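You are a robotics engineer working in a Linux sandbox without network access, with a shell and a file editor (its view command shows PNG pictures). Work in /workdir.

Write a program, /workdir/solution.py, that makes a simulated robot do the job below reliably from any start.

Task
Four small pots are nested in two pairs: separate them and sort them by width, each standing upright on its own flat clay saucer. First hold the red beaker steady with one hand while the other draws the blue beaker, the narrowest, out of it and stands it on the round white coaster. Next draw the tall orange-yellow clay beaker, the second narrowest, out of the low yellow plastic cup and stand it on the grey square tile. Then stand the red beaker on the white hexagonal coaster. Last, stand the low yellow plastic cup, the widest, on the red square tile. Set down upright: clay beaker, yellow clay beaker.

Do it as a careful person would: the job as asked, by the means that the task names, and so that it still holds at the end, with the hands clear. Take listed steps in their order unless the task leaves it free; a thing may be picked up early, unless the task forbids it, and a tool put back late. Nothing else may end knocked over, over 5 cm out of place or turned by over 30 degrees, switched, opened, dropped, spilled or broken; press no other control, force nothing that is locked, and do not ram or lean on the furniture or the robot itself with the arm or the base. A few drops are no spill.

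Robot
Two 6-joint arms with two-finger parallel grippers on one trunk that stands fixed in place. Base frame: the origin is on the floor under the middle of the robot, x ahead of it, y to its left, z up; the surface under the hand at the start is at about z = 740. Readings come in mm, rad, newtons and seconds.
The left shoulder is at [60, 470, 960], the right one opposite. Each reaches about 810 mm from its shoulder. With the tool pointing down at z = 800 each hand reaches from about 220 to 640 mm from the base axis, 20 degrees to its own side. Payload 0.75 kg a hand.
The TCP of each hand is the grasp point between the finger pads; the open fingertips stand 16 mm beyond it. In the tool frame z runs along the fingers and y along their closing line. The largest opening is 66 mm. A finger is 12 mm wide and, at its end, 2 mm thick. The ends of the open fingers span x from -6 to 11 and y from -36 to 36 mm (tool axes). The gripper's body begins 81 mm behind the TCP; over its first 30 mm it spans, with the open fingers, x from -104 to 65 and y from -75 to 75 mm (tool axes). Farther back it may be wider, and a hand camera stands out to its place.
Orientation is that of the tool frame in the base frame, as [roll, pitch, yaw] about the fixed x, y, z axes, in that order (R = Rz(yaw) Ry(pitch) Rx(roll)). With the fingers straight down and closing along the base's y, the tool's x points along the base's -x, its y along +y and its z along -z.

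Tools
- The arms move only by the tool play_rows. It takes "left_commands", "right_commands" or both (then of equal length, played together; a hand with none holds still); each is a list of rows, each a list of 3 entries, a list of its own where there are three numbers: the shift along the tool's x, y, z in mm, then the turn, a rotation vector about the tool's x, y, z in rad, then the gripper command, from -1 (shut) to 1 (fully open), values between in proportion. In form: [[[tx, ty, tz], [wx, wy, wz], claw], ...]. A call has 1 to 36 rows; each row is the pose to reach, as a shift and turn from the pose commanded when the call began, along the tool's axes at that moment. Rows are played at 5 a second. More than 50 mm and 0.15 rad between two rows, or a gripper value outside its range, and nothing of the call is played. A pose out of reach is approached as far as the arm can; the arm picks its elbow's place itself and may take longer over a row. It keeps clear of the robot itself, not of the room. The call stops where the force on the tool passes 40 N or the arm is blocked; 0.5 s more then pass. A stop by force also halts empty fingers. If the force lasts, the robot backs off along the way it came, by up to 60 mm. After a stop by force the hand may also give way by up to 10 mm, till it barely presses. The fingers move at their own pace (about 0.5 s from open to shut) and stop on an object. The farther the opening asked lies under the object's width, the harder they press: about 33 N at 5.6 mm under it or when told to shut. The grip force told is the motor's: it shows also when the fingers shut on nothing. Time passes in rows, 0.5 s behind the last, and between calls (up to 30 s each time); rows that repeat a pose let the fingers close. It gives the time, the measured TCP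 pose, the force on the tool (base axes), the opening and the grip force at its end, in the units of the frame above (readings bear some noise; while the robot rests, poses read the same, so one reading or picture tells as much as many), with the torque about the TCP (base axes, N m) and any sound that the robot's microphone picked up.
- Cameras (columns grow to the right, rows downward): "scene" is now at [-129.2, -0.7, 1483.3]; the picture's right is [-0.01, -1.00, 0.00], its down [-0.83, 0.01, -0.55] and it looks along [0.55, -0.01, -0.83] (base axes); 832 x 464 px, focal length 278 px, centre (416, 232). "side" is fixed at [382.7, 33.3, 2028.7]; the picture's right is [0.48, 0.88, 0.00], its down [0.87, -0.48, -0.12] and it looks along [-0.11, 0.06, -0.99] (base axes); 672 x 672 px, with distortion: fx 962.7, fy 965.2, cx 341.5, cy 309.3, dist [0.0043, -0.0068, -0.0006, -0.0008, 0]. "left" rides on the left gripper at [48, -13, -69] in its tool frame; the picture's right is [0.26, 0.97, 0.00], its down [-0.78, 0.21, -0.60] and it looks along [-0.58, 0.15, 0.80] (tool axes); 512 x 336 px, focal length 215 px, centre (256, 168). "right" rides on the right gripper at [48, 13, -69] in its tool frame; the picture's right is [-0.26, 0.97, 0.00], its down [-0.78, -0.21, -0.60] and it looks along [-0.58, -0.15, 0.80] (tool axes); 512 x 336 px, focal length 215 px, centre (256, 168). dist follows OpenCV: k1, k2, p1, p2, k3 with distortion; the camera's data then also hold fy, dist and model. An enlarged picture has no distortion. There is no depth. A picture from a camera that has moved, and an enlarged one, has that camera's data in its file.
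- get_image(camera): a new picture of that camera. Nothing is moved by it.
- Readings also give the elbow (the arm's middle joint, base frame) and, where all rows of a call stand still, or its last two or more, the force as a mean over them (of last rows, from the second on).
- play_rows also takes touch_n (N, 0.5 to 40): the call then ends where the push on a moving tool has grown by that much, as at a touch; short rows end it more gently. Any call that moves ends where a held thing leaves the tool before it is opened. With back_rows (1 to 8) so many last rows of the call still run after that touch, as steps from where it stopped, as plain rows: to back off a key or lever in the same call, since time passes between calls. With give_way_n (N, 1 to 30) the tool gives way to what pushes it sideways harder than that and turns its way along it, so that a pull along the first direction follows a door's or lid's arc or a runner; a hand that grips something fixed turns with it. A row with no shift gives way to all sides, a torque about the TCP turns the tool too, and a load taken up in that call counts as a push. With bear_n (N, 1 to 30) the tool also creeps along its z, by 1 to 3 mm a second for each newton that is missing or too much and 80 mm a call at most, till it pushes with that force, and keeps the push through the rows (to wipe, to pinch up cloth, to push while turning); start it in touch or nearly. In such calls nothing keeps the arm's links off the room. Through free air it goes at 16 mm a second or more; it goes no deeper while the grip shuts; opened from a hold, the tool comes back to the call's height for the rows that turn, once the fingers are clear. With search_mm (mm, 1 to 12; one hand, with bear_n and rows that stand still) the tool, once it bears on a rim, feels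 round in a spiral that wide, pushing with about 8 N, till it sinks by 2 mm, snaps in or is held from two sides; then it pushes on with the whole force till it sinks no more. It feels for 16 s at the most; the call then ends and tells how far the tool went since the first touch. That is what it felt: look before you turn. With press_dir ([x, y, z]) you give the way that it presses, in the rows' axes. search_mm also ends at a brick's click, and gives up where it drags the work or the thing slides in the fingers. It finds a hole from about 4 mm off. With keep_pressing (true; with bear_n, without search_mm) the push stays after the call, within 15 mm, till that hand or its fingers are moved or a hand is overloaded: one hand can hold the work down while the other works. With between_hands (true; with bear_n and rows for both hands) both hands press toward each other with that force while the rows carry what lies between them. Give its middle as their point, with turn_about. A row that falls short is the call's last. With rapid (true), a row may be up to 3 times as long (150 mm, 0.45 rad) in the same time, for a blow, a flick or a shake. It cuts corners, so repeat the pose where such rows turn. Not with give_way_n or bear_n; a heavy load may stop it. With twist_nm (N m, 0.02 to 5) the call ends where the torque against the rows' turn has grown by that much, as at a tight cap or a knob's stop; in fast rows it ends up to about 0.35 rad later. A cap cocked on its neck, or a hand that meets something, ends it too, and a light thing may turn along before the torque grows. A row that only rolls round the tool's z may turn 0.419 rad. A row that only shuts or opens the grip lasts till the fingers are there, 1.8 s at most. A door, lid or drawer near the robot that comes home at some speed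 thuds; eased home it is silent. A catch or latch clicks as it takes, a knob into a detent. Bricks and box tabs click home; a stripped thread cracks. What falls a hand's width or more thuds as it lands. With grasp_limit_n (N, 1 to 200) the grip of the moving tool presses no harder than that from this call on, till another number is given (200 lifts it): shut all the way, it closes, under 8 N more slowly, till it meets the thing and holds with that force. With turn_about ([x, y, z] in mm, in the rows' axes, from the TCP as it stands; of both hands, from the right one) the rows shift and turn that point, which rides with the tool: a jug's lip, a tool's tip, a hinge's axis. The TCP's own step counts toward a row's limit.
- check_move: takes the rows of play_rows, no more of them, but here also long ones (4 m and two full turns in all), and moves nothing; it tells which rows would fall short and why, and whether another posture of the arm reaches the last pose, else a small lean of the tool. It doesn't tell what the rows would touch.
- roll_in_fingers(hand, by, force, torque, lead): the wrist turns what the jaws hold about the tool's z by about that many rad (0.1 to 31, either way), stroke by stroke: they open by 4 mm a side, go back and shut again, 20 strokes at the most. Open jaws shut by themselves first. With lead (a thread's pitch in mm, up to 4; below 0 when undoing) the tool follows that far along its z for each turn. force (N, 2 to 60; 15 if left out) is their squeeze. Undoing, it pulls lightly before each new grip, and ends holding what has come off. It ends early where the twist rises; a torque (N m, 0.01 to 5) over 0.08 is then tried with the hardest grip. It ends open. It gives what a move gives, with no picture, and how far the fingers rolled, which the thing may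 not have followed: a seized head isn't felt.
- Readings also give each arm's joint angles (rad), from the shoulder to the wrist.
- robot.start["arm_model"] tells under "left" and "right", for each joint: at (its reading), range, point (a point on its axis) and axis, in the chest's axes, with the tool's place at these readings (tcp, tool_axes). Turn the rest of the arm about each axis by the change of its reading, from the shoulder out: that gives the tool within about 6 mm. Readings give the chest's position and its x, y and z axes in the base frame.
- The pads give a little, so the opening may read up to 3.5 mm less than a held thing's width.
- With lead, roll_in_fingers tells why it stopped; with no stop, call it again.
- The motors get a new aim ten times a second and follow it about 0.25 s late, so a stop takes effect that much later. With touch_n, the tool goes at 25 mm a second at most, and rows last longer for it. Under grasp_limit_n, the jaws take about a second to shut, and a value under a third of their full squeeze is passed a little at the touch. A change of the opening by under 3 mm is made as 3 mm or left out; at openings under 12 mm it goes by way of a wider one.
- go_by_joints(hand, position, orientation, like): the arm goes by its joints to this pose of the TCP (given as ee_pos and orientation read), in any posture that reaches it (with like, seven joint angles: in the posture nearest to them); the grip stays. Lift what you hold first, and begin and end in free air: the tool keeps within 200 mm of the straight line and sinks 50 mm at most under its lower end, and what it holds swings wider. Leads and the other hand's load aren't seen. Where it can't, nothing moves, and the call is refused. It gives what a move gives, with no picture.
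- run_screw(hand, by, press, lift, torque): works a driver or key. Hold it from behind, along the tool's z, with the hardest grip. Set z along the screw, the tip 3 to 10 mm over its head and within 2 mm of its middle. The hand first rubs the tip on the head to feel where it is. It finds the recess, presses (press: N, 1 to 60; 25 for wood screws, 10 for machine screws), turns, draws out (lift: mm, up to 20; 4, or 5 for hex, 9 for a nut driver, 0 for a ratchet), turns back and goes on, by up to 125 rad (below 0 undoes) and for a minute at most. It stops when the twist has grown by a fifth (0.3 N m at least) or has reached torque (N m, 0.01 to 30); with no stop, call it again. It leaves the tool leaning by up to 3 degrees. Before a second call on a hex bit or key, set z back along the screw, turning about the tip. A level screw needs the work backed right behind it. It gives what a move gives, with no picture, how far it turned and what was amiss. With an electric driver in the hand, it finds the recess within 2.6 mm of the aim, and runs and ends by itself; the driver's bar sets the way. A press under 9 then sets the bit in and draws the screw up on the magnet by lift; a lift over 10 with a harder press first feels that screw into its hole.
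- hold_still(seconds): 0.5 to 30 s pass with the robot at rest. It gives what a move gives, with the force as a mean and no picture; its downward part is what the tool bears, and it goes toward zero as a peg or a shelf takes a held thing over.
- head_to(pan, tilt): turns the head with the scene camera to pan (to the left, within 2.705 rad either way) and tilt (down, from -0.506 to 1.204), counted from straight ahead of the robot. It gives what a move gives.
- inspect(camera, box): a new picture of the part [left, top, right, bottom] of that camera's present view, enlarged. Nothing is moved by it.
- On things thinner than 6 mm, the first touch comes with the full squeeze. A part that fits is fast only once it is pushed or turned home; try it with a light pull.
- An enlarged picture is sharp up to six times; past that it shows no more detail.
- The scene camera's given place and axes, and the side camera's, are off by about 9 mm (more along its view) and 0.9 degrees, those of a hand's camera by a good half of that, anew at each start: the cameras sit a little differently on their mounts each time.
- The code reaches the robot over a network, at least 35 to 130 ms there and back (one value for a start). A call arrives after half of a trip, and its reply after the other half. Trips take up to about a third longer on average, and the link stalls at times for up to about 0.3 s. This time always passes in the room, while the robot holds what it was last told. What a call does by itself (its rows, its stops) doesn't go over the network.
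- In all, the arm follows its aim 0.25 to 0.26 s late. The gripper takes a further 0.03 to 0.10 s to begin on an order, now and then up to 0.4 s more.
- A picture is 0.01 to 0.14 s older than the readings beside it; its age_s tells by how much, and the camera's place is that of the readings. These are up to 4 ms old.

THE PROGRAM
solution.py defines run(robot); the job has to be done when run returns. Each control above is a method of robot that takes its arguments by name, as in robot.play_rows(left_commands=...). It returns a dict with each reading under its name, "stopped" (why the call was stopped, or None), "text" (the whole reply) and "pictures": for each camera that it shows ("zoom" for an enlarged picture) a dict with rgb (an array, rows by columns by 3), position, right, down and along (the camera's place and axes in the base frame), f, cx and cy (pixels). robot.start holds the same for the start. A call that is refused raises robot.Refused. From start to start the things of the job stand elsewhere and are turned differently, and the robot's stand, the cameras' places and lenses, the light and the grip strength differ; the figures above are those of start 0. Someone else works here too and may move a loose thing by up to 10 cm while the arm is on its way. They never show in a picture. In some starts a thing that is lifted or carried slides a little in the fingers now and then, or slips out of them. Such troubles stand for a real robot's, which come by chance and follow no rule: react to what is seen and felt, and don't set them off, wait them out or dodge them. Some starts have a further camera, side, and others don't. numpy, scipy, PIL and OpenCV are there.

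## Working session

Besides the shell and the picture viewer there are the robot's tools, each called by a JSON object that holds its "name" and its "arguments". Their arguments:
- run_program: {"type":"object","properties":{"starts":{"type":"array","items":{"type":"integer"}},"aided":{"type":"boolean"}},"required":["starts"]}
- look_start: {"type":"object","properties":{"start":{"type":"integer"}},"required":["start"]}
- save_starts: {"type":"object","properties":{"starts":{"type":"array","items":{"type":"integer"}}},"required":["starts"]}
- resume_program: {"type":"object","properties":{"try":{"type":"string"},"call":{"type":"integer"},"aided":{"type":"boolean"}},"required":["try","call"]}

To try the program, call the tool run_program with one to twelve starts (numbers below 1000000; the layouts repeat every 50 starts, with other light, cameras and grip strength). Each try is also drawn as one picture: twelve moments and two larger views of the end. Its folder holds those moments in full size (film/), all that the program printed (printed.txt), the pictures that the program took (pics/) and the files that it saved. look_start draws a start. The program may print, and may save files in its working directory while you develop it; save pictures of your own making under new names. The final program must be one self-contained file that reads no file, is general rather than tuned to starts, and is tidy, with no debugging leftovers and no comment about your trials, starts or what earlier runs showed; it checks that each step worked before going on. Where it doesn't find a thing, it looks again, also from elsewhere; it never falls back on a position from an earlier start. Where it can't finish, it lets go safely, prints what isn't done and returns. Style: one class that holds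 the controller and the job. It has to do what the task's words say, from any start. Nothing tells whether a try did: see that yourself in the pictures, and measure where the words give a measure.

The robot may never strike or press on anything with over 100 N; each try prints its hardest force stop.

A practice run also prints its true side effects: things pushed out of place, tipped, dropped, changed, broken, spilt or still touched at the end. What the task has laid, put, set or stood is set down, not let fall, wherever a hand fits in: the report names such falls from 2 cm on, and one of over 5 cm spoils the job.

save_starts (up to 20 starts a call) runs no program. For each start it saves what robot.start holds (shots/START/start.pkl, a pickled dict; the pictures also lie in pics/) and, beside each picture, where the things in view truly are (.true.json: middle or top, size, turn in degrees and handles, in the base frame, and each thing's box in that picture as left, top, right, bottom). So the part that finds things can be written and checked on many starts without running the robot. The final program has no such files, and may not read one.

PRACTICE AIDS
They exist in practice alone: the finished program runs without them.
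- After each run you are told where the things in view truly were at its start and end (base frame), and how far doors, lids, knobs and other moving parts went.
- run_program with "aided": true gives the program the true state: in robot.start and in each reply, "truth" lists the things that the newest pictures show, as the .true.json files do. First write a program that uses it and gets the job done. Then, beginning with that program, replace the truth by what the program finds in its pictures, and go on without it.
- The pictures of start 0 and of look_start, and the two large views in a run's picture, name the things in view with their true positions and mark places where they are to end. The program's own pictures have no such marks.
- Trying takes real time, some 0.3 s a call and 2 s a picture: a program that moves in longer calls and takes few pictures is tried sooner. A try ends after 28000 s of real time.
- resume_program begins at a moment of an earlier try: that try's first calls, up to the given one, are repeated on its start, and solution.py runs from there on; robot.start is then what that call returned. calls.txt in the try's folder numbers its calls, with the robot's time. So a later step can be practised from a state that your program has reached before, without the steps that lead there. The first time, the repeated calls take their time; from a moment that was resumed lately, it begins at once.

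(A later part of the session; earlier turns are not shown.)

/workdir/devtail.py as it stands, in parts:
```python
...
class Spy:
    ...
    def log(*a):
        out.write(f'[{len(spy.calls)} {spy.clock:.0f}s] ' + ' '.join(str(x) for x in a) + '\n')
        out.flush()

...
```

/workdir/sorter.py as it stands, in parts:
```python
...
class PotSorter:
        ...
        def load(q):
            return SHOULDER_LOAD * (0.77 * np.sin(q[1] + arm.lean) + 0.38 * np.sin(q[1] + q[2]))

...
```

```bash
cd /workdir && sed -n 520,1046p sorter.py
```

```text
            correction = self.scene.pose @ small_pose(calibration[SCENE]) @ np.linalg.inv(self.scene.pose)
            return on_level(seen_from(self.map, correction @ self.map.pose), pixels, BENCH)

        def residuals(calibration):
            gap = on_level(seen_from(view, self.camera(hand, calibration)), pixels, BENCH) - map_points(found, calibration)
            return (gap[:, :2] / noise).ravel()

        estimate, grid = self.calibration, pixel_grid(self.map.wood.shape)
        rough = np.trace(self.covariance[OFFSET[hand], OFFSET[hand]]) > np.radians(2) ** 2
        for half, reach, scale in [(20, 45, 4.0), (16, 10, 2.0), (14, 3, 1.0)][0 if rough else 1:]:
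            placed, ground = seen_from(view, self.camera(hand, estimate)), map_points(grid, estimate)
            distance = np.linalg.norm(ground - placed.pose[:3, 3], axis=2)
            blur = depth(placed, ground) * distance / (view.f * (placed.pose[2, 3] - BENCH))
            source = project(placed, ground)
            mask = (sample(view.wood, source) > 0.9) & (depth(placed, ground) > 10) & (blur < 3.5)
            patches, found = match_patches(grain(sample(view.light, source), mask), mask, self.map.grain, half, reach)
            if len(patches) < 12:
                return False
            if reach > 3:
                agree = cv2.estimateAffine2D(patches, found, ransacReprojThreshold=scale + 1, maxIters=3000)[1][:, 0] > 0
                patches, found = patches[agree], found[agree]
            columns, rows = patches.astype(int).T
            pixels, noise = source[rows, columns], np.outer(distance[rows, columns] / 200 + 0.3, [0.5, 1.0])
            estimate, covariance = robust_fit(residuals, estimate, self.calibration, self.covariance, scale)
        close = (np.abs(residuals(estimate)).reshape(-1, 2) < 1.2).all(1)
        if close.sum() < 12 or close.mean() < 0.6:
            return False
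        self.calibration, self.covariance = estimate, covariance
        return True

    def match_fingers(self, hand, views):
        """Find how a hand camera sits on its mount from the outline of the open fingers. Tells whether it did."""
        def mounted(calibration):
            return seen_from(views[0], self.arms[hand].camera @ small_pose(calibration[MOUNT[hand]]))

        def residuals(calibration):
            return ((project(mounted(calibration), points) - edges) * normals).sum(1)[strong] / 1.5

        points, along = [], []
        for side in (-1, 1):
            corners = finger_outline(side, OPEN)
            for first, second, count in zip(corners, corners[1:], (14, 6, 16)):
                points += [first + share * (second - first) for share in np.linspace(0.2, 0.8, count)]
                along += [side * (second - first) / 100] * count
        points, along = np.array(points), np.array(along)
        light = np.mean([view.rgb.mean(2) for view in views], 0)
        dark = -light / np.percentile(light, 80)
        estimate, view = self.calibration.copy(), mounted(self.calibration)
        normals = (project(view, points + along) - project(view, points))[:, ::-1] * [-1, 1]
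        normals /= np.linalg.norm(normals, axis=1)[:, None]
        shifts = np.array(list(product(np.arange(-15, 15.1, 1.5), repeat=3)))
        tried = project(view, points - shifts[:, None] @ view.pose[:3, :3].T)
        contrast = np.minimum(sample(dark, tried - 4 * normals) - sample(dark, tried + 4 * normals), 0.3)
        estimate[MOUNT[hand]][:3] += shifts[contrast.sum(1).argmax()]
        for reach in (3.0, 2.0, 1.0):
            pixels = project(mounted(estimate), points)
            offsets, falls = find_edges(dark, pixels, normals, np.full(len(points), 2.0), reach)
            edges, strong = pixels + 2 * offsets[:, None] * normals, falls > 0.12
            estimate, covariance = robust_fit(residuals, estimate, self.calibration, self.covariance, reach)
        if (np.abs(residuals(estimate)) < 0.7).sum() < 0.7 * len(points):
            return False
        self.calibration, self.covariance = estimate, covariance
        return True

    def calibrate(self):
        """Map the bench, then let each hand look at it from several postures."""
        for hand in SIDE:
            self.park(hand)
        self.readings = self.robot.head_to(pan=0.08, tilt=0.95)
        self.scene = make_view(self.robot.get_image(camera="scene")["pictures"]["scene"])
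        self.map = self.bench_view()
        self.map.grain = grain(self.map.light, self.map.wood)
        postures = [(340, 200, 0.0, 0.0), (380, 150, 1.4, 0.3), (340, 80, 0.9, 0.6), (400, 130, -0.4, -0.1),
                    (330, 140, 0.5, 0.0), (420, 220, 1.2, 0.2), (300, 100, 0.2, 0.3)]
        for hand, side in SIDE.items():
            views = []
            for x, aside, heading, tilt in postures:
                self.travel(hand, pointing(np.array([x, 40 - side * aside, TRAVEL_HEIGHT]), side * heading, tilt))
                views.append(self.hand_view(hand))
                if len(views) == 1:
                    self.wood[hand] = wood_tone(log_tones(views[0].rgb), WOOD)[:2]
                if sum(view.matched for view in views) >= 4 and self.match_fingers(hand, views):
                    break
            else:
                raise Trouble(f"the {hand} hand could not be calibrated")
            self.park(hand)

    # ------------------------------------------------------------ finding things

    def visible(self, name, view, points, normals):
        """Which points of a thing's outline a view shows."""
        pixels, scale = project(view, points), view.f / depth(view, points)
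        probes = pixels[:, None] + (normals * scale[:, None])[:, None] * np.array([[-2.5], [0], [2.5]])
        clear = (sample(view.hidden, probes, 1) < 0.5).all(1)
        for other in POTS:
            if view.paint[other] is not view.paint[name]:
                clear &= sample(view.paint[other], probes)[:, 0] < 0.5
        toward = view.pose[:3, 3] - points
        toward /= np.linalg.norm(toward, axis=1)[:, None]
        rays = points[:, None] + toward[:, None] * np.arange(0, 150, 1.5)[:, None]
        rays = np.where(((rays - view.pose[:3, 3]) * toward[:, None]).sum(2)[..., None] < 0, rays, view.pose[:3, 3])
        for other in POTS.keys() & self.poses.keys() - {name}:
            clear &= distance_to_pot(other, self.poses[other], rays).min(1) > 1.5
        return clear

    def fit(self, name, pose, views, spread, reach=10.0):
        """Fit a thing's outline in some views, from a pose that is uncertain by `spread` (shifts, then turns).

        Gives the pose, how many outlines' worth of it the views show, and which share of that lies on edges.
        """
        def moved(step):
            return make_pose(pose[:3, 3] + step[:3], turn(step[3:]) @ pose[:3, :3])

        def residuals(step):
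            return np.concatenate([((project(view, place(moved(step), local)) - edges) * weights).sum(1)
                                   for view, local, edges, weights in matches])

        step, count, shape = np.zeros(6), 96, surface(name)
        for reach in (reach, reach * 0.6, 3.0, 2.0, 2.0):
            matches, shown = [], 0
            for view in views:
                points, normals = outline(view, place(moved(step), shape), count)
                clear = self.visible(name, view, points, normals)
                if not clear.any():
                    continue
                points, normals = points[clear], normals[clear]
                pixels, scale = project(view, points), view.f / depth(view, points)
                offsets, falls = find_edges(view.signal[name], pixels, normals, scale, reach)
                inside = sample(view.paint[name], pixels + ((offsets - 2.5) * scale)[:, None] * normals)[0] > 0.3
                good = (falls > 0.25) & (inside | (name == "grey"))
                matches.append((view, place(np.linalg.inv(moved(step)), points[good]),
                                (pixels + (offsets * scale)[:, None] * normals)[good], (normals / scale[:, None])[good] / 1.5))
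                shown += clear.sum()
            if sum(len(match[1]) for match in matches) < 6:
                return Record(pose=pose, shown=shown / count, support=0.0)
            step = robust_fit(residuals, step, np.zeros(6), np.diag(np.maximum(spread, 1e-5) ** 2), reach / 3)[0]
        return Record(pose=moved(step), shown=shown / count, support=(np.abs(residuals(step)) < 1.0).sum() / shown)

    def fit_resting(self, name, pose, views, reach=10.0):
        """Fit a thing that can only have slid or turned on what it rests on."""
        spins = name in SAUCERS or pose[2, 2] < 0.5
        return self.fit(name, pose, views, np.array([12, 12, 0, 0, 0, 0.2 * spins]), reach)

    def best_spots(self, name, pose, view, box, count):
        """Slide a thing's outline over a box (left, top, right, bottom) of a top view; the best poses and scores."""
        points, normals = outline(view, place(pose, surface(name)), 48)
        anchor, margin = project(view, pose[:3, 3]), 150
        signal = np.pad(np.where(view.hidden, np.nan, view.signal[name]), margin, constant_values=np.nan)
        left, top = np.maximum(box[:2], 0).astype(int) + margin
        right, bottom = np.minimum(box[2:], view.hidden.shape[::-1]).astype(int) + margin
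        scores = 0
        for offset, normal in zip(project(view, points) - anchor, normals):
            inner, outer = (signal[top + j:bottom + j:2, left + i:right + i:2] for i, j in
                            np.clip(offset + [-2.5 * normal, 2.5 * normal], -margin, margin).round().astype(int))
            scores = scores + np.nan_to_num(np.clip(inner - outer, -0.3, 0.6))
        scores, spots = np.array(scores, np.float32), []
        for _ in range(count * (scores.size > 0)):
            row, column = np.unravel_index(scores.argmax(), scores.shape)
            pixel = np.array([left + 2 * column, top + 2 * row], float) - margin
            spots.append((scores[row, column], make_pose(on_level(view, pixel, pose[2, 3]), pose[:3, :3])))
            scores[max(row - 10, 0):row + 10, max(column - 10, 0):column + 10] = -np.inf
        return spots

    def guesses(self, name, view):
        """Likely poses of a thing in a top view."""
        spots = []
        if name in SAUCERS:
            for angle in np.arange(0, 2 * np.pi / SAUCERS[name].corners, 0.14):
                pose = make_pose([*AREA.mean(0), BENCH], about_z(angle))
                spots += self.best_spots(name, pose, view, np.r_[0, 0, view.hidden.shape[::-1]], 3)
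        else:
            _, _, stats, middles = cv2.connectedComponentsWithStats(
                morph(view.paint[name], cv2.MORPH_OPEN, 3).astype(np.uint8))
            for middle in middles[1:][stats[1:, cv2.CC_STAT_AREA] > 120]:
                pose = make_pose(on_level(view, middle, BENCH + height(name) / 2) * [1, 1, 0] + BENCH * UP)
                anchor = project(view, pose[:3, 3])
                spots += self.best_spots(name, pose, view, np.r_[anchor - 70, anchor + 70], 2)
        return [pose for _, pose in sorted(spots, key=lambda spot: -spot[0])[:8]]

    def rest_height(self, name, position):
        """The height of what a pot would stand on at a position."""
        for other, pose in self.poses.items():
            if other == POTS[name].outer and self.apart(position, pose) < 9 and pose[2, 2] > 0.5:
                return pose[2, 3] + POTS[other].floor
        on_saucer = any(self.apart(position, self.poses[saucer]) < 30 for saucer in SAUCERS if saucer in self.poses)
        return BENCH + SAUCER_HEIGHT * on_saucer

    @staticmethod
    def apart(position, pose):
        return np.linalg.norm(position[:2] - pose[:2, 3])

    def filled(self, name, pose, view):
        """The share of the visible inside of a thing's outline that has its colour."""
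        points = outline(view, place(pose, surface(name)), 32)[0]
        points = np.vstack([points.mean(0) + share * (points - points.mean(0)) for share in (0.3, 0.55, 0.8)])
        clear = self.visible(name, view, points, np.zeros((len(points), 2)))
        return sample(view.paint[name], project(view, points))[0][clear].mean() if clear.sum() > 5 else 1.0

    def search(self, name, view):
        """The pose of a thing anywhere in a top view, or None."""
        best, top_score = None, 0.0
        for pose in self.guesses(name, view):
            result = self.fit_resting(name, pose, [view], 5.0)
            score = result.support * min(result.shown / 0.6, 1) * self.filled(name, result.pose, view)
            if result.support > 0.55 and result.shown > 0.3 and score > max(top_score, 0.35):
                best, top_score = result.pose, score
        return best

    def track(self, name, views):
        """Correct the pose of a thing at rest. Tells whether it is still about where it was."""
        result = self.fit_resting(name, self.poses[name], views)
        if result.shown > 0.12 and result.support < 0.55:
            return False
        if result.shown > 0.3:
            self.poses[name] = result.pose
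        return True

    def resting(self):
        """The names of the things that have been found and are not being carried, outer pots first."""
        carried = [arm.load for arm in self.arms.values()]
        return [name for name in reversed(THINGS) if name in self.poses and name not in carried]

    def update(self, view):
        """Check everything against a top view, and search it for what has moved or is missing."""
        for name in self.resting():
            if not self.track(name, [view]):
                del self.poses[name]
        for name in THINGS:
            pose = None if name in self.poses else self.search(name, view)
            if pose is not None:
                self.poses[name] = pose
        for name in self.resting() * 2:
            pose = self.poses[name]
            if name in POTS and self.upright(name):
                pose[:3, 3] = on_level(view, project(view, pose[:3, 3]), self.rest_height(name, pose[:3, 3]))
            self.track(name, [view])

    def survey(self):
        """Find everything on the bench, with the hands out of the way."""
        for hand, arm in self.arms.items():
            if arm.load or arm.opening == OPEN:
                self.park(hand)
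                self.follow_load(hand)
        self.bench = self.bench_view()
        self.update(self.bench)
        missing = [THINGS[name].label for name in THINGS if name not in self.poses]
        if missing:
            raise Trouble("could not find the " + " and the ".join(missing))

    def look(self, hand, name):
        """Views of a thing from a hand's camera and from the scene camera."""
        near = self.hand_view(hand)
        self.follow_load(hand)
        return [near, read_colours(self.zoom(self.poses[name][:3, 3] + 25 * UP, 1650), self.wood["scene"])]

    def follow_load(self, hand):
        arm = self.arms[hand]
        if arm.load:
            self.poses[arm.load] = self.tool(hand) @ arm.grip

    def upright(self, name):
        return self.poses[name][2, 2] > 0.9

    def nested(self, name):
        outer = POTS[name].outer
        return outer in self.poses and self.apart(self.poses[name][:3, 3], self.poses[outer]) < 15

    def is_sorted(self, name):
        saucer = POTS[name].saucer
        return (name in self.poses and saucer in self.poses and self.upright(name)
                and self.apart(self.poses[name][:3, 3], self.poses[saucer]) < 6)

    # ------------------------------------------------------------ planning

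    def strain(self, hand, tool):
        """How awkward a pose is for an arm; infinite where it is out of reach."""
        arm = self.arms[hand]
        q = self.inverse(hand, tool) - self.bias(hand)
        stretch = np.linalg.norm(tool[:3, 3] - tool[:3, 2] * arm.hand - arm.shoulder) / (arm.upper + arm.forearm)
        margin = np.minimum(q - arm.limits[:, 0], arm.limits[:, 1] - q).min()
        if stretch > 0.975 or margin < 0.035 or q[4] < 0.22:
            return np.inf
        excess = np.maximum([(stretch - 0.89) / 0.06, (0.15 - margin) / 0.1, (0.55 - q[4]) / 0.25], 0)
        return excess @ excess + 0.3 * q[3] ** 2 + 0.1 * q[5] ** 2

    def gaps(self, balls, spared):
        """The least gaps between some balls and each pot, the robot's stand, the back of the bench and its top."""
        points, sizes = balls[:, :3], balls[:, 3]
        back = max(self.poses[name][0, 3] for name in self.resting()) + 50
        gaps = [distance_to_pot(name, self.poses[name], points) - sizes
                for name in self.resting() if name in POTS and name not in spared]
        gaps += [np.maximum(points[:, 0] - STAND_FRONT, points[:, 2] - STAND_TOP) - sizes,
                 np.maximum(back - points[:, 0], points[:, 2] - CLUTTER_TOP) - sizes,
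                 np.where(sizes > 0, 2.5 * (points[:, 2] - sizes - BENCH - SAUCER_HEIGHT), np.inf)]
        return np.min(gaps, 1)

    def hiding(self, tool, point):
        """How much a gripper is in the way of the scene camera's view of a point."""
        balls, toward = body(tool)[FINGER_BALLS:], self.scene.pose[:3, 3] - point
        aside = np.linalg.norm(np.cross(balls[:, :3] - point, toward), axis=1) / np.linalg.norm(toward)
        return np.clip(1 - (aside - balls[:, 3]).min() / 50, 0, 1.5)

    def parking(self, hand):
        return pointing(np.array([330, -430 * SIDE[hand], BENCH + 250]), 0.3 * SIDE[hand], 0.0)

    def stance(self, hand, name, pose, grip, lift):
        """One way for a hand to be at a pot that has a given pose, with its cost; None where that can't be done."""
        tool = pose @ np.linalg.inv(grip)
        if self.strain(hand, tool) == np.inf:
            return None
        standoff = tool @ make_pose(-STANDOFF * UP)
        above = raised(standoff)
        route = [tool, standoff, shifted(tool, lift * UP), blend(standoff, above, 0.5), above]
        way_in = [blend(self.parking(hand), above, share) for share in (0.4, 0.6, 0.8)]
        balls = np.concatenate([body(step) for step in route])
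        spared = [pot for pot in POTS if pot == name or pot in self.poses and self.apart(pose[:3, 3], self.poses[pot]) < 15]
        cost = (max(self.strain(hand, step) for step in route + way_in) + risk(self.gaps(balls, spared))
                + self.hiding(tool, pose[:3, 3]))
        return Record(hand=hand, grip=grip, tool=tool, balls=balls, cost=cost) if cost < np.inf else None

    def stances(self, hand, name, pose, tilt, lift=LIFT):
        """The ways for a hand to be at a pot, with the fingers leaning by `tilt` from the pot's axis."""
        headings = HEADINGS if pose[2, 2] > 0.9 else [np.arctan2(-pose[2, 1], -pose[2, 0])]
        grips = [np.linalg.inv(pointing(POTS[name].grip * UP, heading, tilt)) for heading in headings]
        return [stance for stance in (self.stance(hand, name, pose, grip, lift) for grip in grips) if stance]

    def plan(self, name, goal, steady):
        """The best way to bring a pot to a goal: stances for taking it, for leaving it and for the other hand."""
        def costs(stances, hold):
            return np.array([stance.cost + (clash(stance.balls, body(hold.tool)) if hold else 0) for stance in stances])

        best, outer = Record(cost=np.inf), POTS[name].outer
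        for hand, other in (SIDE, reversed(SIDE)):
            holds = [None]
            if steady:
                holds = [hold for tilt in TILTS[-4:] for hold in self.stances(other, outer, self.poses[outer], tilt, 0)]
            for tilt in TILTS:
                takes = self.stances(hand, name, self.poses[name], tilt)
                leaves = self.stances(hand, name, make_pose(goal), tilt) if takes else []
                swing = np.array([[np.linalg.norm(turn_between(take.tool, leave.tool)) for leave in leaves] for take in takes])
                for hold in holds if leaves else []:
                    total = (costs(takes, hold)[:, None] + costs(leaves, hold) + 0.7 * swing ** 2
                             + (hold.cost if hold else 0) + 4 * (tilt - EASY_TILT) ** 2)
                    i, j = np.unravel_index(total.argmin(), total.shape)
                    if total[i, j] < best.cost:
                        best = Record(cost=total[i, j], take=takes[i], leave=leaves[j], hold=hold)
        return best if best.cost < np.inf else None

    def goal(self, name):
        return self.poses[POTS[name].saucer][:3, 3] + SAUCER_HEIGHT * UP

    # ------------------------------------------------------------ the job

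    def confirm(self, hand, name):
        """Look at a pot again and correct its pose."""
        views = self.look(hand, name)
        for pot in [POTS[name].outer, name] if self.nested(name) else [name]:
            if not self.track(pot, views):
                raise Trouble(f"the {POTS[pot].label} is no longer where it was")

    def grasp(self, name, stance):
        """Bring the open fingers round a pot, looking again at every stage, and shut them."""
        hand = stance.hand
        tool = np.linalg.inv(stance.grip)
        standoff = tool @ make_pose(-STANDOFF * UP)
        entry = shifted(tool, -24 * np.cross(tool[:3, 1], UP))
        self.travel(hand, raised(self.poses[name] @ standoff))
        self.confirm(hand, name)
        for stage in (standoff, entry, tool):
            self.move(hand, self.poses[name] @ stage, speed=60)
            self.settle(hand, self.poses[name] @ stage)
            self.confirm(hand, name)
            self.settle(hand, self.poses[name] @ stage)
        self.set_fingers(hand, 0)
        self.check_grip(hand, name)

    def check_grip(self, hand, name):
        if abs(self.readings[hand + "_width"] - 2 * radius(name) + 2) > 6:
            raise Trouble(f"the {POTS[name].label} is not in the fingers")

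    def measure_load(self, hand, views):
        """Find how a pot sits in the fingers."""
        arm = self.arms[hand]
        self.check_grip(hand, arm.load)
        result = self.fit(arm.load, self.poses[arm.load], views, np.array([4, 4, 4, 0.05, 0.05, 0.05]))
        if result.support < 0.5:
            raise Trouble(f"the {POTS[arm.load].label} has shifted in the fingers")
        self.poses[arm.load] = result.pose
        arm.grip = np.linalg.inv(self.tool(hand)) @ result.pose

    def lift(self, hand, name):
        """Raise a grasped pot, out of the one round it if there is one."""
        arm, outer = self.arms[hand], POTS[name].outer if self.nested(name) else None
        rise = height(outer) - POTS[outer].floor + 12 if outer else CARRY_HEIGHT
        arm.load, arm.grip = name, np.linalg.inv(self.tool(hand)) @ self.poses[name]
        self.measure_load(hand, self.look(hand, name))
        self.move(hand, shifted(self.tool(hand), rise * UP), speed=40)
        views = self.look(hand, name)
        self.measure_load(hand, views)

    def standing(self, hand, position, like):
        """The tool pose, closest to a given one, at which the carried pot stands upright at a position."""
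        pot = like @ self.arms[hand].grip
        level = Rotation.align_vectors([UP], [pot[:3, 2]])[0].as_matrix() @ pot[:3, :3]
        return make_pose(position, level) @ np.linalg.inv(self.arms[hand].grip)

    def carry(self, hand, tool):
        """Bring the load to a tool pose, no higher than is needed to clear the other pots."""
        arm, start = self.arms[hand], self.tool(hand)
        shell = np.vstack([surface(arm.load)[::4] * [1, 1, share] for share in (0.5, 1)])
        for level in np.arange(min(start[2, 3], tool[2, 3]), TRAVEL_HEIGHT + 20, 10):
            first, second = (shifted(end, UP * max(level - end[2, 3], 0)) for end in (start, tool))
            steps = [blend(first, second, share) for share in np.linspace(0, 1, 20)]
            balls = [body(step) for step in steps] + [np.c_[place(step @ arm.grip, shell), np.zeros(len(shell))] for step in steps]
            if self.gaps(np.concatenate(balls), []).min() > 10:
                break
        self.move(hand, first, second, tool, speed=100)

    def set_down(self, stance, saucer):
        """Stand the load on a saucer, or without one on the bench. Tells whether the saucer was still there."""
        hand, name = stance.hand, self.arms[stance.hand].load
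        goal = (stance.tool @ stance.grip)[:3, 3]
        self.carry(hand, self.standing(hand, goal + CARRY_HEIGHT * UP, stance.tool))
        for gap in (8, 4, -3, None):
            views = self.look(hand, name)
            self.measure_load(hand, views)
            if saucer and not self.track(saucer, views):
                self.move(hand, shifted(self.tool(hand), CARRY_HEIGHT * UP), speed=40)
                return False
            if gap is not None:
                goal = self.goal(name) if saucer else goal
                tool = self.standing(hand, goal + gap * UP, self.tool(hand))
                self.move(hand, tool, speed=30)
                if gap > 0:
                    self.settle(hand, tool)
        self.poses[name] = make_pose([*self.poses[name][:2, 3], goal[2]])
        self.let_go(hand)
        return True

    def let_go(self, hand):
        """Open the fingers and draw them back."""
        self.set_fingers(hand, OPEN)
        self.arms[hand].load = None
        tool = self.tool(hand)
        if tool[2, 3] < BENCH + 100:
            self.move(hand, tool @ make_pose(-STANDOFF * UP), speed=60)

    def best_stance(self, hand, goals):
        """The best stance for leaving the load at the first of some goals that allows one, or None."""
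        arm = self.arms[hand]
        holders = [body(self.tool(other)) for other in SIDE if other != hand]
        for goal in goals:
            stances = [self.stance(hand, arm.load, make_pose(goal, about_z(heading)), arm.grip, LIFT) for heading in 2 * HEADINGS]
            costs = [stance.cost + clash(stance.balls, holders[0]) if stance else np.inf for stance in stances]
            if min(costs) < np.inf:
                return stances[np.argmin(costs)]
        return None

    def free_spots(self, near):
        """Places on the bare bench with room for a pot and the fingers, the closest to a point first."""
        bare = morph(self.bench.wood, cv2.MORPH_CLOSE, 15)
        bare = cv2.distanceTransform(bare.astype(np.uint8), cv2.DIST_L2, 3) > 40
        spots = on_level(self.bench, pixel_grid(bare.shape)[::20, ::20][bare[::20, ::20]], BENCH)
        things = np.array([self.poses[name][:3, 3] for name in self.resting()])
        room = np.linalg.norm(spots[:, None, :2] - things[:, :2], axis=2).min(1)
        spots = spots[(room > 80) & (spots[:, 0] < things[:, 0].max())]
        return spots[np.argsort(np.linalg.norm(spots - near, axis=1))[:8]]

    def put_aside(self, hand):
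        """Stand the load on a free part of the bench that both hands can reach."""
        stance = self.best_stance(hand, self.free_spots(MIDDLE))
        if stance is None:
            raise Trouble("there is no free place to put a pot down")
        self.set_down(stance, None)

    def deliver(self, stance):
        """Stand the load on its saucer, finding that again if it has been moved."""
        hand, name = stance.hand, self.arms[stance.hand].load
        for _ in range(3):
            if self.set_down(stance, POTS[name].saucer):
                return
            self.survey()
            stance = self.best_stance(hand, [self.goal(name)])
            if stance is None:
                break
        raise Trouble(f"the {POTS[name].label} could not be brought to its saucer")

    def transfer(self, name):
        """Bring a pot to its saucer. The blue beaker is drawn out while the other hand holds the red one."""
        plan = self.plan(name, self.goal(name), name == "blue" and self.nested(name))
        if plan is None:
            raise Trouble(f"the {POTS[name].label} is out of reach")
        if plan.hold:
            self.grasp(POTS[name].outer, plan.hold)
            self.move(plan.hold.hand, shifted(self.tool(plan.hold.hand), -4 * UP))
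        self.grasp(name, plan.take)
        self.lift(plan.take.hand, name)
        self.deliver(plan.leave)
        self.park(plan.take.hand)
        if plan.hold:
            self.let_go(plan.hold.hand)

    def recover(self):
        """Get both hands empty and clear of the pots."""
        for hand in sorted(SIDE, key=lambda hand: -self.tool(hand)[2, 3]):
            if self.arms[hand].load and self.readings[hand + "_width"] > 30:
                self.put_aside(hand)
            else:
                self.let_go(hand)
            self.park(hand)

    def work(self):
        self.calibrate()
        for _ in range(10):
            try:
                self.survey()
                left = [name for name in POTS if not self.is_sorted(name)]
                if not left:
                    return
                self.transfer(left[0])
            except Trouble as trouble:
                print(trouble)
                self.recover()


def run(robot):
    PotSorter(robot).work()
```

```bash
cd /workdir && cat devtail.py replay.py ed.py summ.py mont.py tl.py t10.py; ls runs
```

```text
# ======================= dev tail =======================
import pickle, traceback
NM = {'red': 'red clay beaker', 'blue': 'blue clay beaker', 'orange': 'yellow clay beaker', 'yellow': 'yellow slip cup',
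      'round': 'round clay coaster', 'hexagon': 'hexagonal clay coaster', 'grey': 'damp clay tile', 'tile': 'red clay ornament'}
np.set_printoptions(suppress=True, linewidth=200)


class Spy:
    def __init__(s, robot):
        s.robot, s.start, s.Refused, s.calls, s.truth, s.clock = robot, robot.start, robot.Refused, [], {}, 0
        s.note(robot.start)

    def note(s, r):
        for t in r.get('truth') or []:
            s.truth[t['name']] = t
        s.clock = r.get('clock', s.clock)

    def __getattr__(s, name):
        def call(**kw):
            try:
                r = getattr(s.robot, name)(**kw)
            except s.Refused as e:
                s.calls.append((name, kw, str(e)))
                raise
            s.calls.append((name, kw, r))
            s.note(r)
            return r
        return call


def instrument(P, spy, out):
    def log(*a):
        out.write(f'[{len(spy.calls)} {spy.clock:.0f}s] ' + ' '.join(str(x) for x in a) + '\n')
        out.flush()

    def err(n, pose):
        t = spy.truth.get(NM[n])
        if t is None:
            return ''
        mid = place(pose, [0, 0, height(n) / 2 if n in POTS else 3.5])
        return f"err {(mid - t['centre']).round(1)} tilt {np.degrees(np.arccos(min(pose[2, 2], 1))):.1f}/{t.get('tilt', 0)}"

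    def wrap(name, before=None, after=None):
        if not hasattr(P, name):
            return
        f = getattr(P, name)

        def g(*a, **k):
            if before:
                before(*a, **k)
            r = f(*a, **k)
            if after:
                after(r, *a, **k)
            return r
        setattr(P, name, g)

    def d(st):
        z = st.tool[:3, 2]
        return f"{st.hand} h{np.degrees(np.arctan2(z[1], z[0])):.0f} t{np.degrees(np.arccos(-z[2])):.0f} c{st.cost:.1f}"

    last = {}
    wrap('fit', after=lambda r, n, *a, **k: last.update(r=r))
    wrap('move', after=lambda r, h, *p, **k: log('  move', h, p[-1][:3, 3].round(), 'off', (P.tool(h)[:3, 3] - p[-1][:3, 3]).round(1),
         np.degrees(np.linalg.norm(turn_between(P.tool(h), p[-1]))).round(1), 'F', P.readings[h + '_ft_force']))
    wrap('settle', before=lambda *a: last.update(n=len(spy.calls)), after=lambda r, h, p, *a, **k: len(spy.calls) > last['n'] and log('  settle', h, len(spy.calls) - last['n'], 'off(tool)', ((P.tool(h)[:3, 3] - p[:3, 3]) @ p[:3, :3]).round(1)))
    wrap('hand_view', before=lambda h: last.update(t=P.tool(h)),
         after=lambda r, h: log('  view', h, r.matched, (P.tool(h)[:3, 3] - last['t'][:3, 3]).round(1)))
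    wrap('match_fingers', after=lambda r, h, v: log('fingers', h, r, P.calibration[MOUNT[h]][:3].round(1)))
    wrap('track', after=lambda r, n, v, *a: len(v) > 1 and log('  track', n, r, f"shown {last['r'].shown:.2f} sup {last['r'].support:.2f}", err(n, last['r'].pose)))
    wrap('update', after=lambda r, *a: log('update', *[f'\n      {n} {p[:3, 3].round()} {err(n, p)}' for n, p in P.poses.items()]))
    wrap('measure_load', after=lambda r, h, *a: log('  load', P.arms[h].load, f"shown {last['r'].shown:.2f} sup {last['r'].support:.2f}",
         err(P.arms[h].load, last['r'].pose), 'in hand', P.arms[h].grip[:3, 3].round(1), 'foot z', P.poses[P.arms[h].load][2, 3].round(1)))
    wrap('set_fingers', after=lambda r, h, o, **k: log('  fingers', h, o, P.readings[h + '_width'], P.readings[h + '_gripper_force']))
    wrap('plan', after=lambda p, n, *a: log('PLAN', n, p and f"{p.cost:.1f} {d(p.take)} > {d(p.leave)} " + (d(p.hold) if p.hold else '')))
    import builtins
    globals()['print'] = lambda *a: (log('PRINT', *a), builtins.print(str(a[0])[-110:]))
    for name in ('grasp', 'lift', 'set_down', 'let_go', 'recover', 'survey', 'calibrate'):
        wrap(name, before=lambda *a, name=name, **k: log(name.upper(), *[x for x in a if isinstance(x, str)]))
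    return log


def run(robot):
    spy = Spy(robot)
    P = PotSorter(spy)
    log = instrument(P, spy, open('log.txt', 'w'))
    try:
        P.work()
    except Exception:
        log(traceback.format_exc())
        print(traceback.format_exc()[-300:])
    pickle.dump((robot.start, spy.calls), open('log.pkl', 'wb'))
"""offline replay of a run with the current sorter.py; stops at call `upto` or when the calls diverge"""
import pickle,sys; import sorter; from sorter import *; from mont import *
np.set_printoptions(suppress=True,linewidth=200,precision=2)
class End(BaseException): pass
class Fake:
    class Refused(Exception): pass
    def __init__(s,d,upto): s.start,s.calls=pickle.load(open(f'runs/{d}/log.pkl','rb')); s.k=0; s.upto=upto
    def __getattr__(s,name):
        def call(**kw):
            if s.k>=min(s.upto,len(s.calls)) or s.calls[s.k][0]!=name: raise End()
            s.k+=1; return s.calls[s.k-1][2]
        return call
def state(d,upto):
    """calibrated controller at a call, made by feeding all hand pictures in order (independent of job logic)"""
    rb=Fake(d,upto); P=PotSorter(rb); V={h:[] for h in SIDE}; Z=[]; done=set(); P.views=[]
    for k,(n,kw,r) in enumerate(rb.calls[:upto]):
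        if isinstance(r,str): continue
        if 'left_ee_pos' in r:
            b={h:P.joints(h) for h in SIDE}; P.readings=r
            for h in SIDE: P.loosen(h,np.linalg.norm(P.joints(h)-b[h]))
        elif n=='get_image' and kw['camera']=='scene': P.scene=make_view(r['pictures']['scene'])
        elif n=='inspect':
            z=make_view(r['pictures']['zoom']); z=seen_from(z,z.pose@small_pose(P.calibration[SCENE]))
            if z.f<1500:
                Z.append(z)
                if len(Z)%4==0:
                    v=top_view(Z[-4:]); P.wood['scene']=wood_tone(log_tones(v.rgb),P.wood['scene'])[:2]; P.bench=read_colours(v,P.wood['scene'])
                    if P.map is None: P.map=P.bench; P.map.grain=grain(v.light,v.wood)
                    else: P.update(P.bench)
            else: P.views.append(read_colours(z,P.wood['scene']))
        elif n=='get_image':
            h=kw['camera']; rb.k=k; v=P.hand_view(h); V[h].append(v); P.views.append(v)
            if len(V[h])==1: P.wood[h]=wood_tone(log_tones(v.rgb),WOOD)[:2]
            if h not in done and sum(w.matched for w in V[h])>=4 and P.match_fingers(h,V[h]): done.add(h)
    return P
def draw(P,name,pose,v,reach=2.):
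    im=np.ascontiguousarray(np.clip(v.rgb*1.3,0,255).astype(np.uint8)); pts,nr=outline(v,place(pose,surface(name)),96); cl=P.visible(name,v,pts,nr)
    px,sc=project(v,pts),v.f/depth(v,pts); off,fall=find_edges(v.signal[name],px,nr,sc,reach)
    for p,c,o,f in zip(px,cl,off,fall):
        if np.abs(p).max()<3000: cv2.circle(im,tuple(p.round().astype(int)),2,(90,90,90) if not c else (0,255,0) if f>.25 and abs(o)<1.5 else (255,0,255),-1)
    return im
class Ed:
    def __init__(s,f='sorter.py'): s.f=f; s.src=open(f).read()
    def rep(s,a,b):
        assert s.src.count(a)==1,(s.src.count(a),a)
        s.src=s.src.replace(a,b)
    def between(s,a,b,new):
        assert s.src.count(a)==1,(s.src.count(a),a)
        i=s.src.index(a); j=s.src.index(b,i+1) if b else len(s.src)
        s.src=s.src[:i]+new+s.src[j:]
    def save(s): open(s.f,'w').write(s.src)
import sys,glob,re,pickle,numpy as np
exec(open('devtail.py').read().split('np.set_print')[0].split('traceback\n')[1])
G={'blue':'round','orange':'grey','red':'hexagon','yellow':'tile'}
for d in sorted(glob.glob(f'runs/{sys.argv[1]}_*'),key=lambda d:int(d.split('start')[1])):
    L=open(d+'/log.txt').read().split('\n'); st,calls=pickle.load(open(d+'/log.pkl','rb'))
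    T={}; ev=[]
    for k,(n,kw,r) in enumerate([('',{},st)]+calls):
        if isinstance(r,str): ev.append(f'{k}:REFUSED {r[:60]}'); continue
        if r.get('stopped'): ev.append(f"{k}:STOP {r['stopped'][:70]}")
        for t in r.get('truth') or []:
            for a,b in NM.items():
                if b==t['name']:
                    if a in T and (a not in G or min(last[h+'_width'] for h in ('left','right'))>64) and np.linalg.norm(np.subtract(t['centre'],T[a]['centre']))>6: ev.append(f"{k}:{a} moved {np.subtract(t['centre'],T[a]['centre']).round()}")
                    if a in G and t.get('tilt',0)>8 and abs(T.get(a,{}).get('tilt',0)-t['tilt'])>5: ev.append(f"{k}:{a} tilt {t['tilt']}")
                    T[a]=t
        if 'left_width' in r: last=r
    res=[f"{np.linalg.norm(np.subtract(T[a]['centre'],T[b]['centre'])[:2]):.0f}"+(f"(t{T[a]['tilt']})" if T[a].get('tilt',0)>3 else '') for a,b in G.items()] if T else ''
    sup=[float(m.group(1)) for l in L for m in [re.search(r'shown (?:0\.[2-9]|[1-9]\.)\d+ sup ([\d.]+)',l)] if m and 'False' not in l]
    print(d[5:],len(calls),'off',*res,'nomatch',sum('view' in l and 'False' in l for l in L),'sup',np.sort(sup)[:2],'settle6',sum(bool(re.search(r'settle \w+ 6',l)) for l in L))
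    for l in L:
        if 'PRINT' in l: ev.append(l[:120])
    for x in ev: print('     ',x)
import cv2, numpy as np
def montage(ims, cols, w=None):
    if w: ims=[cv2.resize(i,(w,int(i.shape[0]*w/i.shape[1])),interpolation=cv2.INTER_AREA if w<i.shape[1] else cv2.INTER_CUBIC) for i in ims]
    H=max(i.shape[0] for i in ims); W=max(i.shape[1] for i in ims)
    rows=(len(ims)+cols-1)//cols
    o=np.zeros((rows*H,cols*W,3),np.uint8)
    for k,i in enumerate(ims):
        r,c=divmod(k,cols); o[r*H:r*H+i.shape[0],c*W:c*W+i.shape[1]]=i
    return o
def save(name,rgb): cv2.imwrite(name,rgb[...,::-1])
import json,glob,pickle,sys
import numpy as np
def truth(s):
    T={}
    for f in glob.glob(f'shots/{s}/pics/*.true.json'):
        for t in json.load(open(f))['things']: T.setdefault(t['name'],t)
    return T
def start(s): return pickle.load(open(f'shots/{s}/start.pkl','rb'))
import time,sys; from sorter import *; from tl import *
NM={'red':'red clay beaker','blue':'blue clay beaker','orange':'yellow clay beaker','yellow':'yellow slip cup','round':'round clay coaster','hexagon':'hexagonal clay coaster','grey':'damp clay tile','tile':'red clay ornament'}
np.set_printoptions(suppress=True,linewidth=200)
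def d(P,st):
    z=st.tool[:3,2]; q=P.inverse(st.hand,st.tool)
    return f"{st.hand[0]} h{np.degrees(np.arctan2(z[1],z[0])):.0f} t{np.degrees(np.arccos(-z[2])):.0f} c{st.cost:.1f} q{np.degrees(q[3]):.0f}/{np.degrees(q[4]):.0f}"
for s in range(int(sys.argv[1]),int(sys.argv[2])):
    T=truth(s); P=PotSorter(Record(start=start(s))); P.scene=make_view(P.readings['pictures']['scene'])
    P.poses={n:make_pose([*T[NM[n]]['centre'][:2],T[NM[n]]['foot_top_z'][0]]) for n in THINGS}
    out=[]; t0=time.time()
    for n in POTS:
        p=P.plan(n,P.goal(n),n=='blue')
        if p is None: out.append(n+' NONE')
        else:
            out.append(f"{p.cost:.1f} "+d(P,p.take)+' > '+d(P,p.leave)+((' H '+d(P,p.hold)+f' x{clash(p.take.balls,body(p.hold.tool)):.1f}') if p.hold else ''))
        if n=='blue': xy=P.poses[n][:2,3].round()
        P.poses[n]=make_pose(P.goal(n))
    print(s,xy,' | '.join(out),round(time.time()-t0,1))
003_start0
004_start0
004_start1
004_start5
004_start7
005_start0
006_start0
007_start0
008_start1
008_start2
008_start3
008_start4
008_start5
008_start6
008_start7
008_start8
```

View /workdir/start0/pics/000_scene.png

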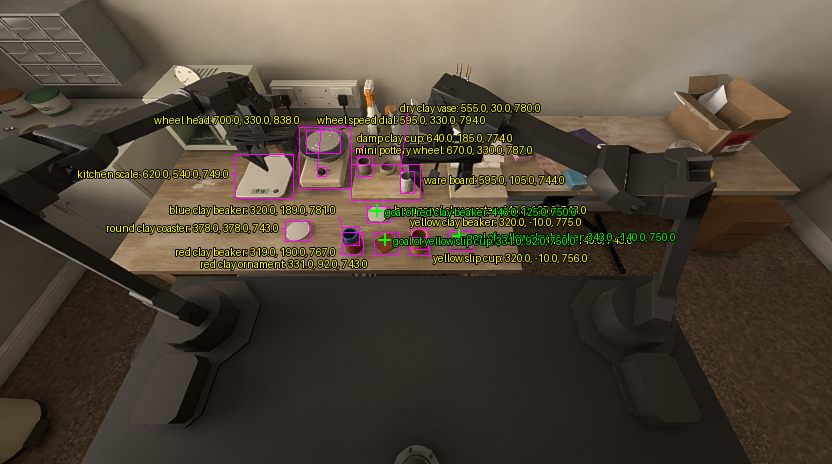

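```bash
cd /workdir && ls runs/008_start2 runs/008_start2/film; cat runs/008_start2/log.txt | tail -40; cat runs/008_start2/calls.txt | tail -12 | cut -c1-200; nproc; python3 summ.py 008
```

```text
runs/008_start2:
calls.txt
film
film.png
log.pkl
log.txt
pics
printed.txt
solution.py

runs/008_start2/film:
00_0s.png
01_10s.png
02_21s.png
03_39s.png
04_54s.png
05_59s.png
06_75s.png
07_80s.png
08_92s.png
09_104s.png
10_111s.png
11_118s.png
[64 107s]   move left [372.  94. 815.] off [-3.6  1.  -2.4] 0.8 F [-2.9, 2.9, -3.2]
[65 109s]   settle left 1 off(tool) [0.5 0.5 0. ]
[66 109s]   view left True [-0.6  0.2  0.2]
[67 109s]   track red True shown 0.60 sup 0.97 err [ 2.7 -0.7 -0.5] tilt 0.0/0
[67 109s]   track blue True shown 0.31 sup 1.00 err [3.  0.  0.5] tilt 0.0/0
[68 111s]   fingers left 0 42.9 32.7
[68 111s] LIFT left blue
[69 111s]   view left True [ 0.1  0.3 -0. ]
[70 111s]   load blue shown 0.14 sup 0.92 err [2.2 0.3 0.7] tilt 0.2/0 in hand [50.8 -0.5 45.7] foot z 747.2
[71 115s]   move left [373.  94. 875.] off [-0.5  1.  -3.9] 0.4 F [-4.1, 1.5, -3.4]
[72 115s]   view left True [ 0.2  0.1 -0.1]
[73 115s]   load blue shown 0.62 sup 1.00 err [ 3.   0.3 -1.6] tilt 1.5/0 in hand [52.2 -0.9 47.5] foot z 799.9
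[73 115s] SET_DOWN left
[74 118s] Traceback (most recent call last):
  File "solution.py", line 1069, in run
    P.work()
    ~~~~~~^^
  File "solution.py", line 978, in work
    self.transfer(left[0])
    ~~~~~~~~~~~~~^^^^^^^^^
  File "solution.py", line 966, in transfer
    self.set_down(hand, plan.leave.tool)
    ~~~~~~~~~~~~~^^^^^^^^^^^^^^^^^^^^^^^
  File "solution.py", line 1035, in g
    r = f(*a, **k)
  File "solution.py", line 936, in set_down
    self.carry(hand, self.standing(hand, self.goal(name) + CARRY_HEIGHT * UP, like))
    ~~~~~~~~~~^^^^^^^^^^^^^^^^^^^^^^^^^^^^^^^^^^^^^^^^^^^^^^^^^^^^^^^^^^^^^^^^^^^^^^
  File "solution.py", line 931, in carry
    self.move(hand, first, second, tool, speed=100)
    ~~~~~~~~~^^^^^^^^^^^^^^^^^^^^^^^^^^^^^^^^^^^^^^
  File "solution.py", line 1035, in g
    r = f(*a, **k)
  File "solution.py", line 446, in move
    self.play(hand, list(part))
    ~~~~~~~~~^^^^^^^^^^^^^^^^^^
  File "solution.py", line 425, in play
    raise Trouble(f"the {hand} arm was stopped: {self.readings['stopped']}")
<run_path>.Trouble: the left arm was stopped: stopped in row 9 (left hand): the held thing left the tool; the commanded pose is now the measured one

63 105.6 s play_rows
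64 107.4 s play_rows
65 108.8 s play_rows
66 108.8 s get_image
67 109.1 s inspect
68 111.4 s play_rows
69 111.5 s get_image
70 111.8 s inspect
71 114.7 s play_rows
72 114.7 s get_image
73 115.1 s inspect
74 117.8 s play_rows
2
008_start1 36 off 174 179 116 151 nomatch 1 sup [1.] settle6 0
008_start2 74 off 100(t88) 104 102 136 nomatch 3 sup [0.63 0.75] settle6 0
      74:STOP stopped in row 9 (left hand): the held thing left the tool; the comman
      74:blue tilt 88
008_start3 169 off 5 2 165 123 nomatch 4 sup [0.65 0.68] settle6 1
008_start4 66 off 202 181 130 82 nomatch 2 sup [0.59 0.72] settle6 0
      66:STOP stopped in row 3 (left hand): the force on the tool passed its limit a
008_start5 224 off 4(t10) 1 149(t9) 101 nomatch 6 sup [0.67 0.67] settle6 1
      224:STOP stopped in row 18 (left hand): the force on the tool passed its limit 
      224:red tilt 9
      224:blue tilt 10
008_start6 167 off 1 0 92 120 nomatch 1 sup [0.64 0.65] settle6 2
      164:red moved [ 57. -13.   0.]
008_start7 236 off 1 4 1 2 nomatch 7 sup [0.67 0.7 ] settle6 1
008_start8 239 off 1 2 3 4 nomatch 0 sup [0.62 0.65] settle6 0
```

```bash
cd /workdir && cp sorter.py sorter_v2.py && python3 - <<'EOF'
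import pickle,numpy as np
st,calls=pickle.load(open('runs/008_start2/log.pkl','rb'))
print(np.array(st['arm_model']['left']['range']).round(2).tolist())
r=calls[-1][2]; print(r['text'][:900]); print(r['left_width'])
for t in r['truth']:
    if 'blue' in t['name'] or 'red clay beaker' in t['name']: print(t)
for t in calls[-2][2]['truth']:
    if 'blue' in t['name']: print(t)
print(r['left_ee_pos'])
EOF
```

```text
[[-3.05, 3.05], [-1.82, 1.22], [0.0, 0.0], [0.03, 3.11], [-3.05, 3.05], [-1.83, 2.2], [-3.05, 3.05]]
clock: 117.8
left_ee_pos: [430.4, 209.2, 879.0]
left_orientation: [3.044, 0.856, 1.588]
left_ft_force: [-0.4, 1.4, 0.1]
left_ft_torque: [-0.14, 0.11, -0.08]
left_width: 0.0
left_gripper_force: 26.1
left_joint angles: [0.309, 0.337, 0.0, 2.028, 1.257, 0.796, -2.149]
left_elbow: [208.0, 422.9, 1223.1]
right_ee_pos: [376.3, 85.5, 781.9]
right_orientation: [-3.138, 1.026, -1.218]
right_ft_force: [1.4, 1.7, -0.3]
right_ft_torque: [0.0, 0.04, 0.1]
right_width: 54.8
right_gripper_force: 33.0
right_joint angles: [0.812, 1.08, 0.0, 1.066, 1.281, 0.923, -1.92]
right_elbow: [260.9, -257.6, 1049.1]
left joints allow a turn about the tool's z of: [0.873, -5.061]
chest position: [0.1, -0.1, 960.0]
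chest axes: [[1.0, 0.0, 0.0], [0.0, 1.0, 0.0], [0.0, 0.0, 1.0]]
head pan, tilt: [0.079, 0.949]
stopped in row 9 (left hand): the held thing left the tool; the commanded pose is now the measured one
0.0
{'name': 'red clay beaker', 'centre': [370.0, 92.0, 767.0], 'size': [56.0, 58.0, 53.0], 'yaw': -90.0, 'tilt': 0, 'foot_top_z': [740.0, 793.0]}
{'name': 'blue clay beaker', 'centre': [362.0, 176.0, 761.0], 'size': [45.0, 45.0, 71.0], 'yaw': -95.0, 'tilt': 88, 'foot_top_z': [736.0, 786.0]}
{'name': 'blue clay beaker', 'centre': [370.0, 92.0, 837.0], 'size': [45.0, 45.0, 71.0], 'yaw': -89.0, 'tilt': 0, 'foot_top_z': [801.0, 872.0]}
[430.4, 209.2, 879.0]
```

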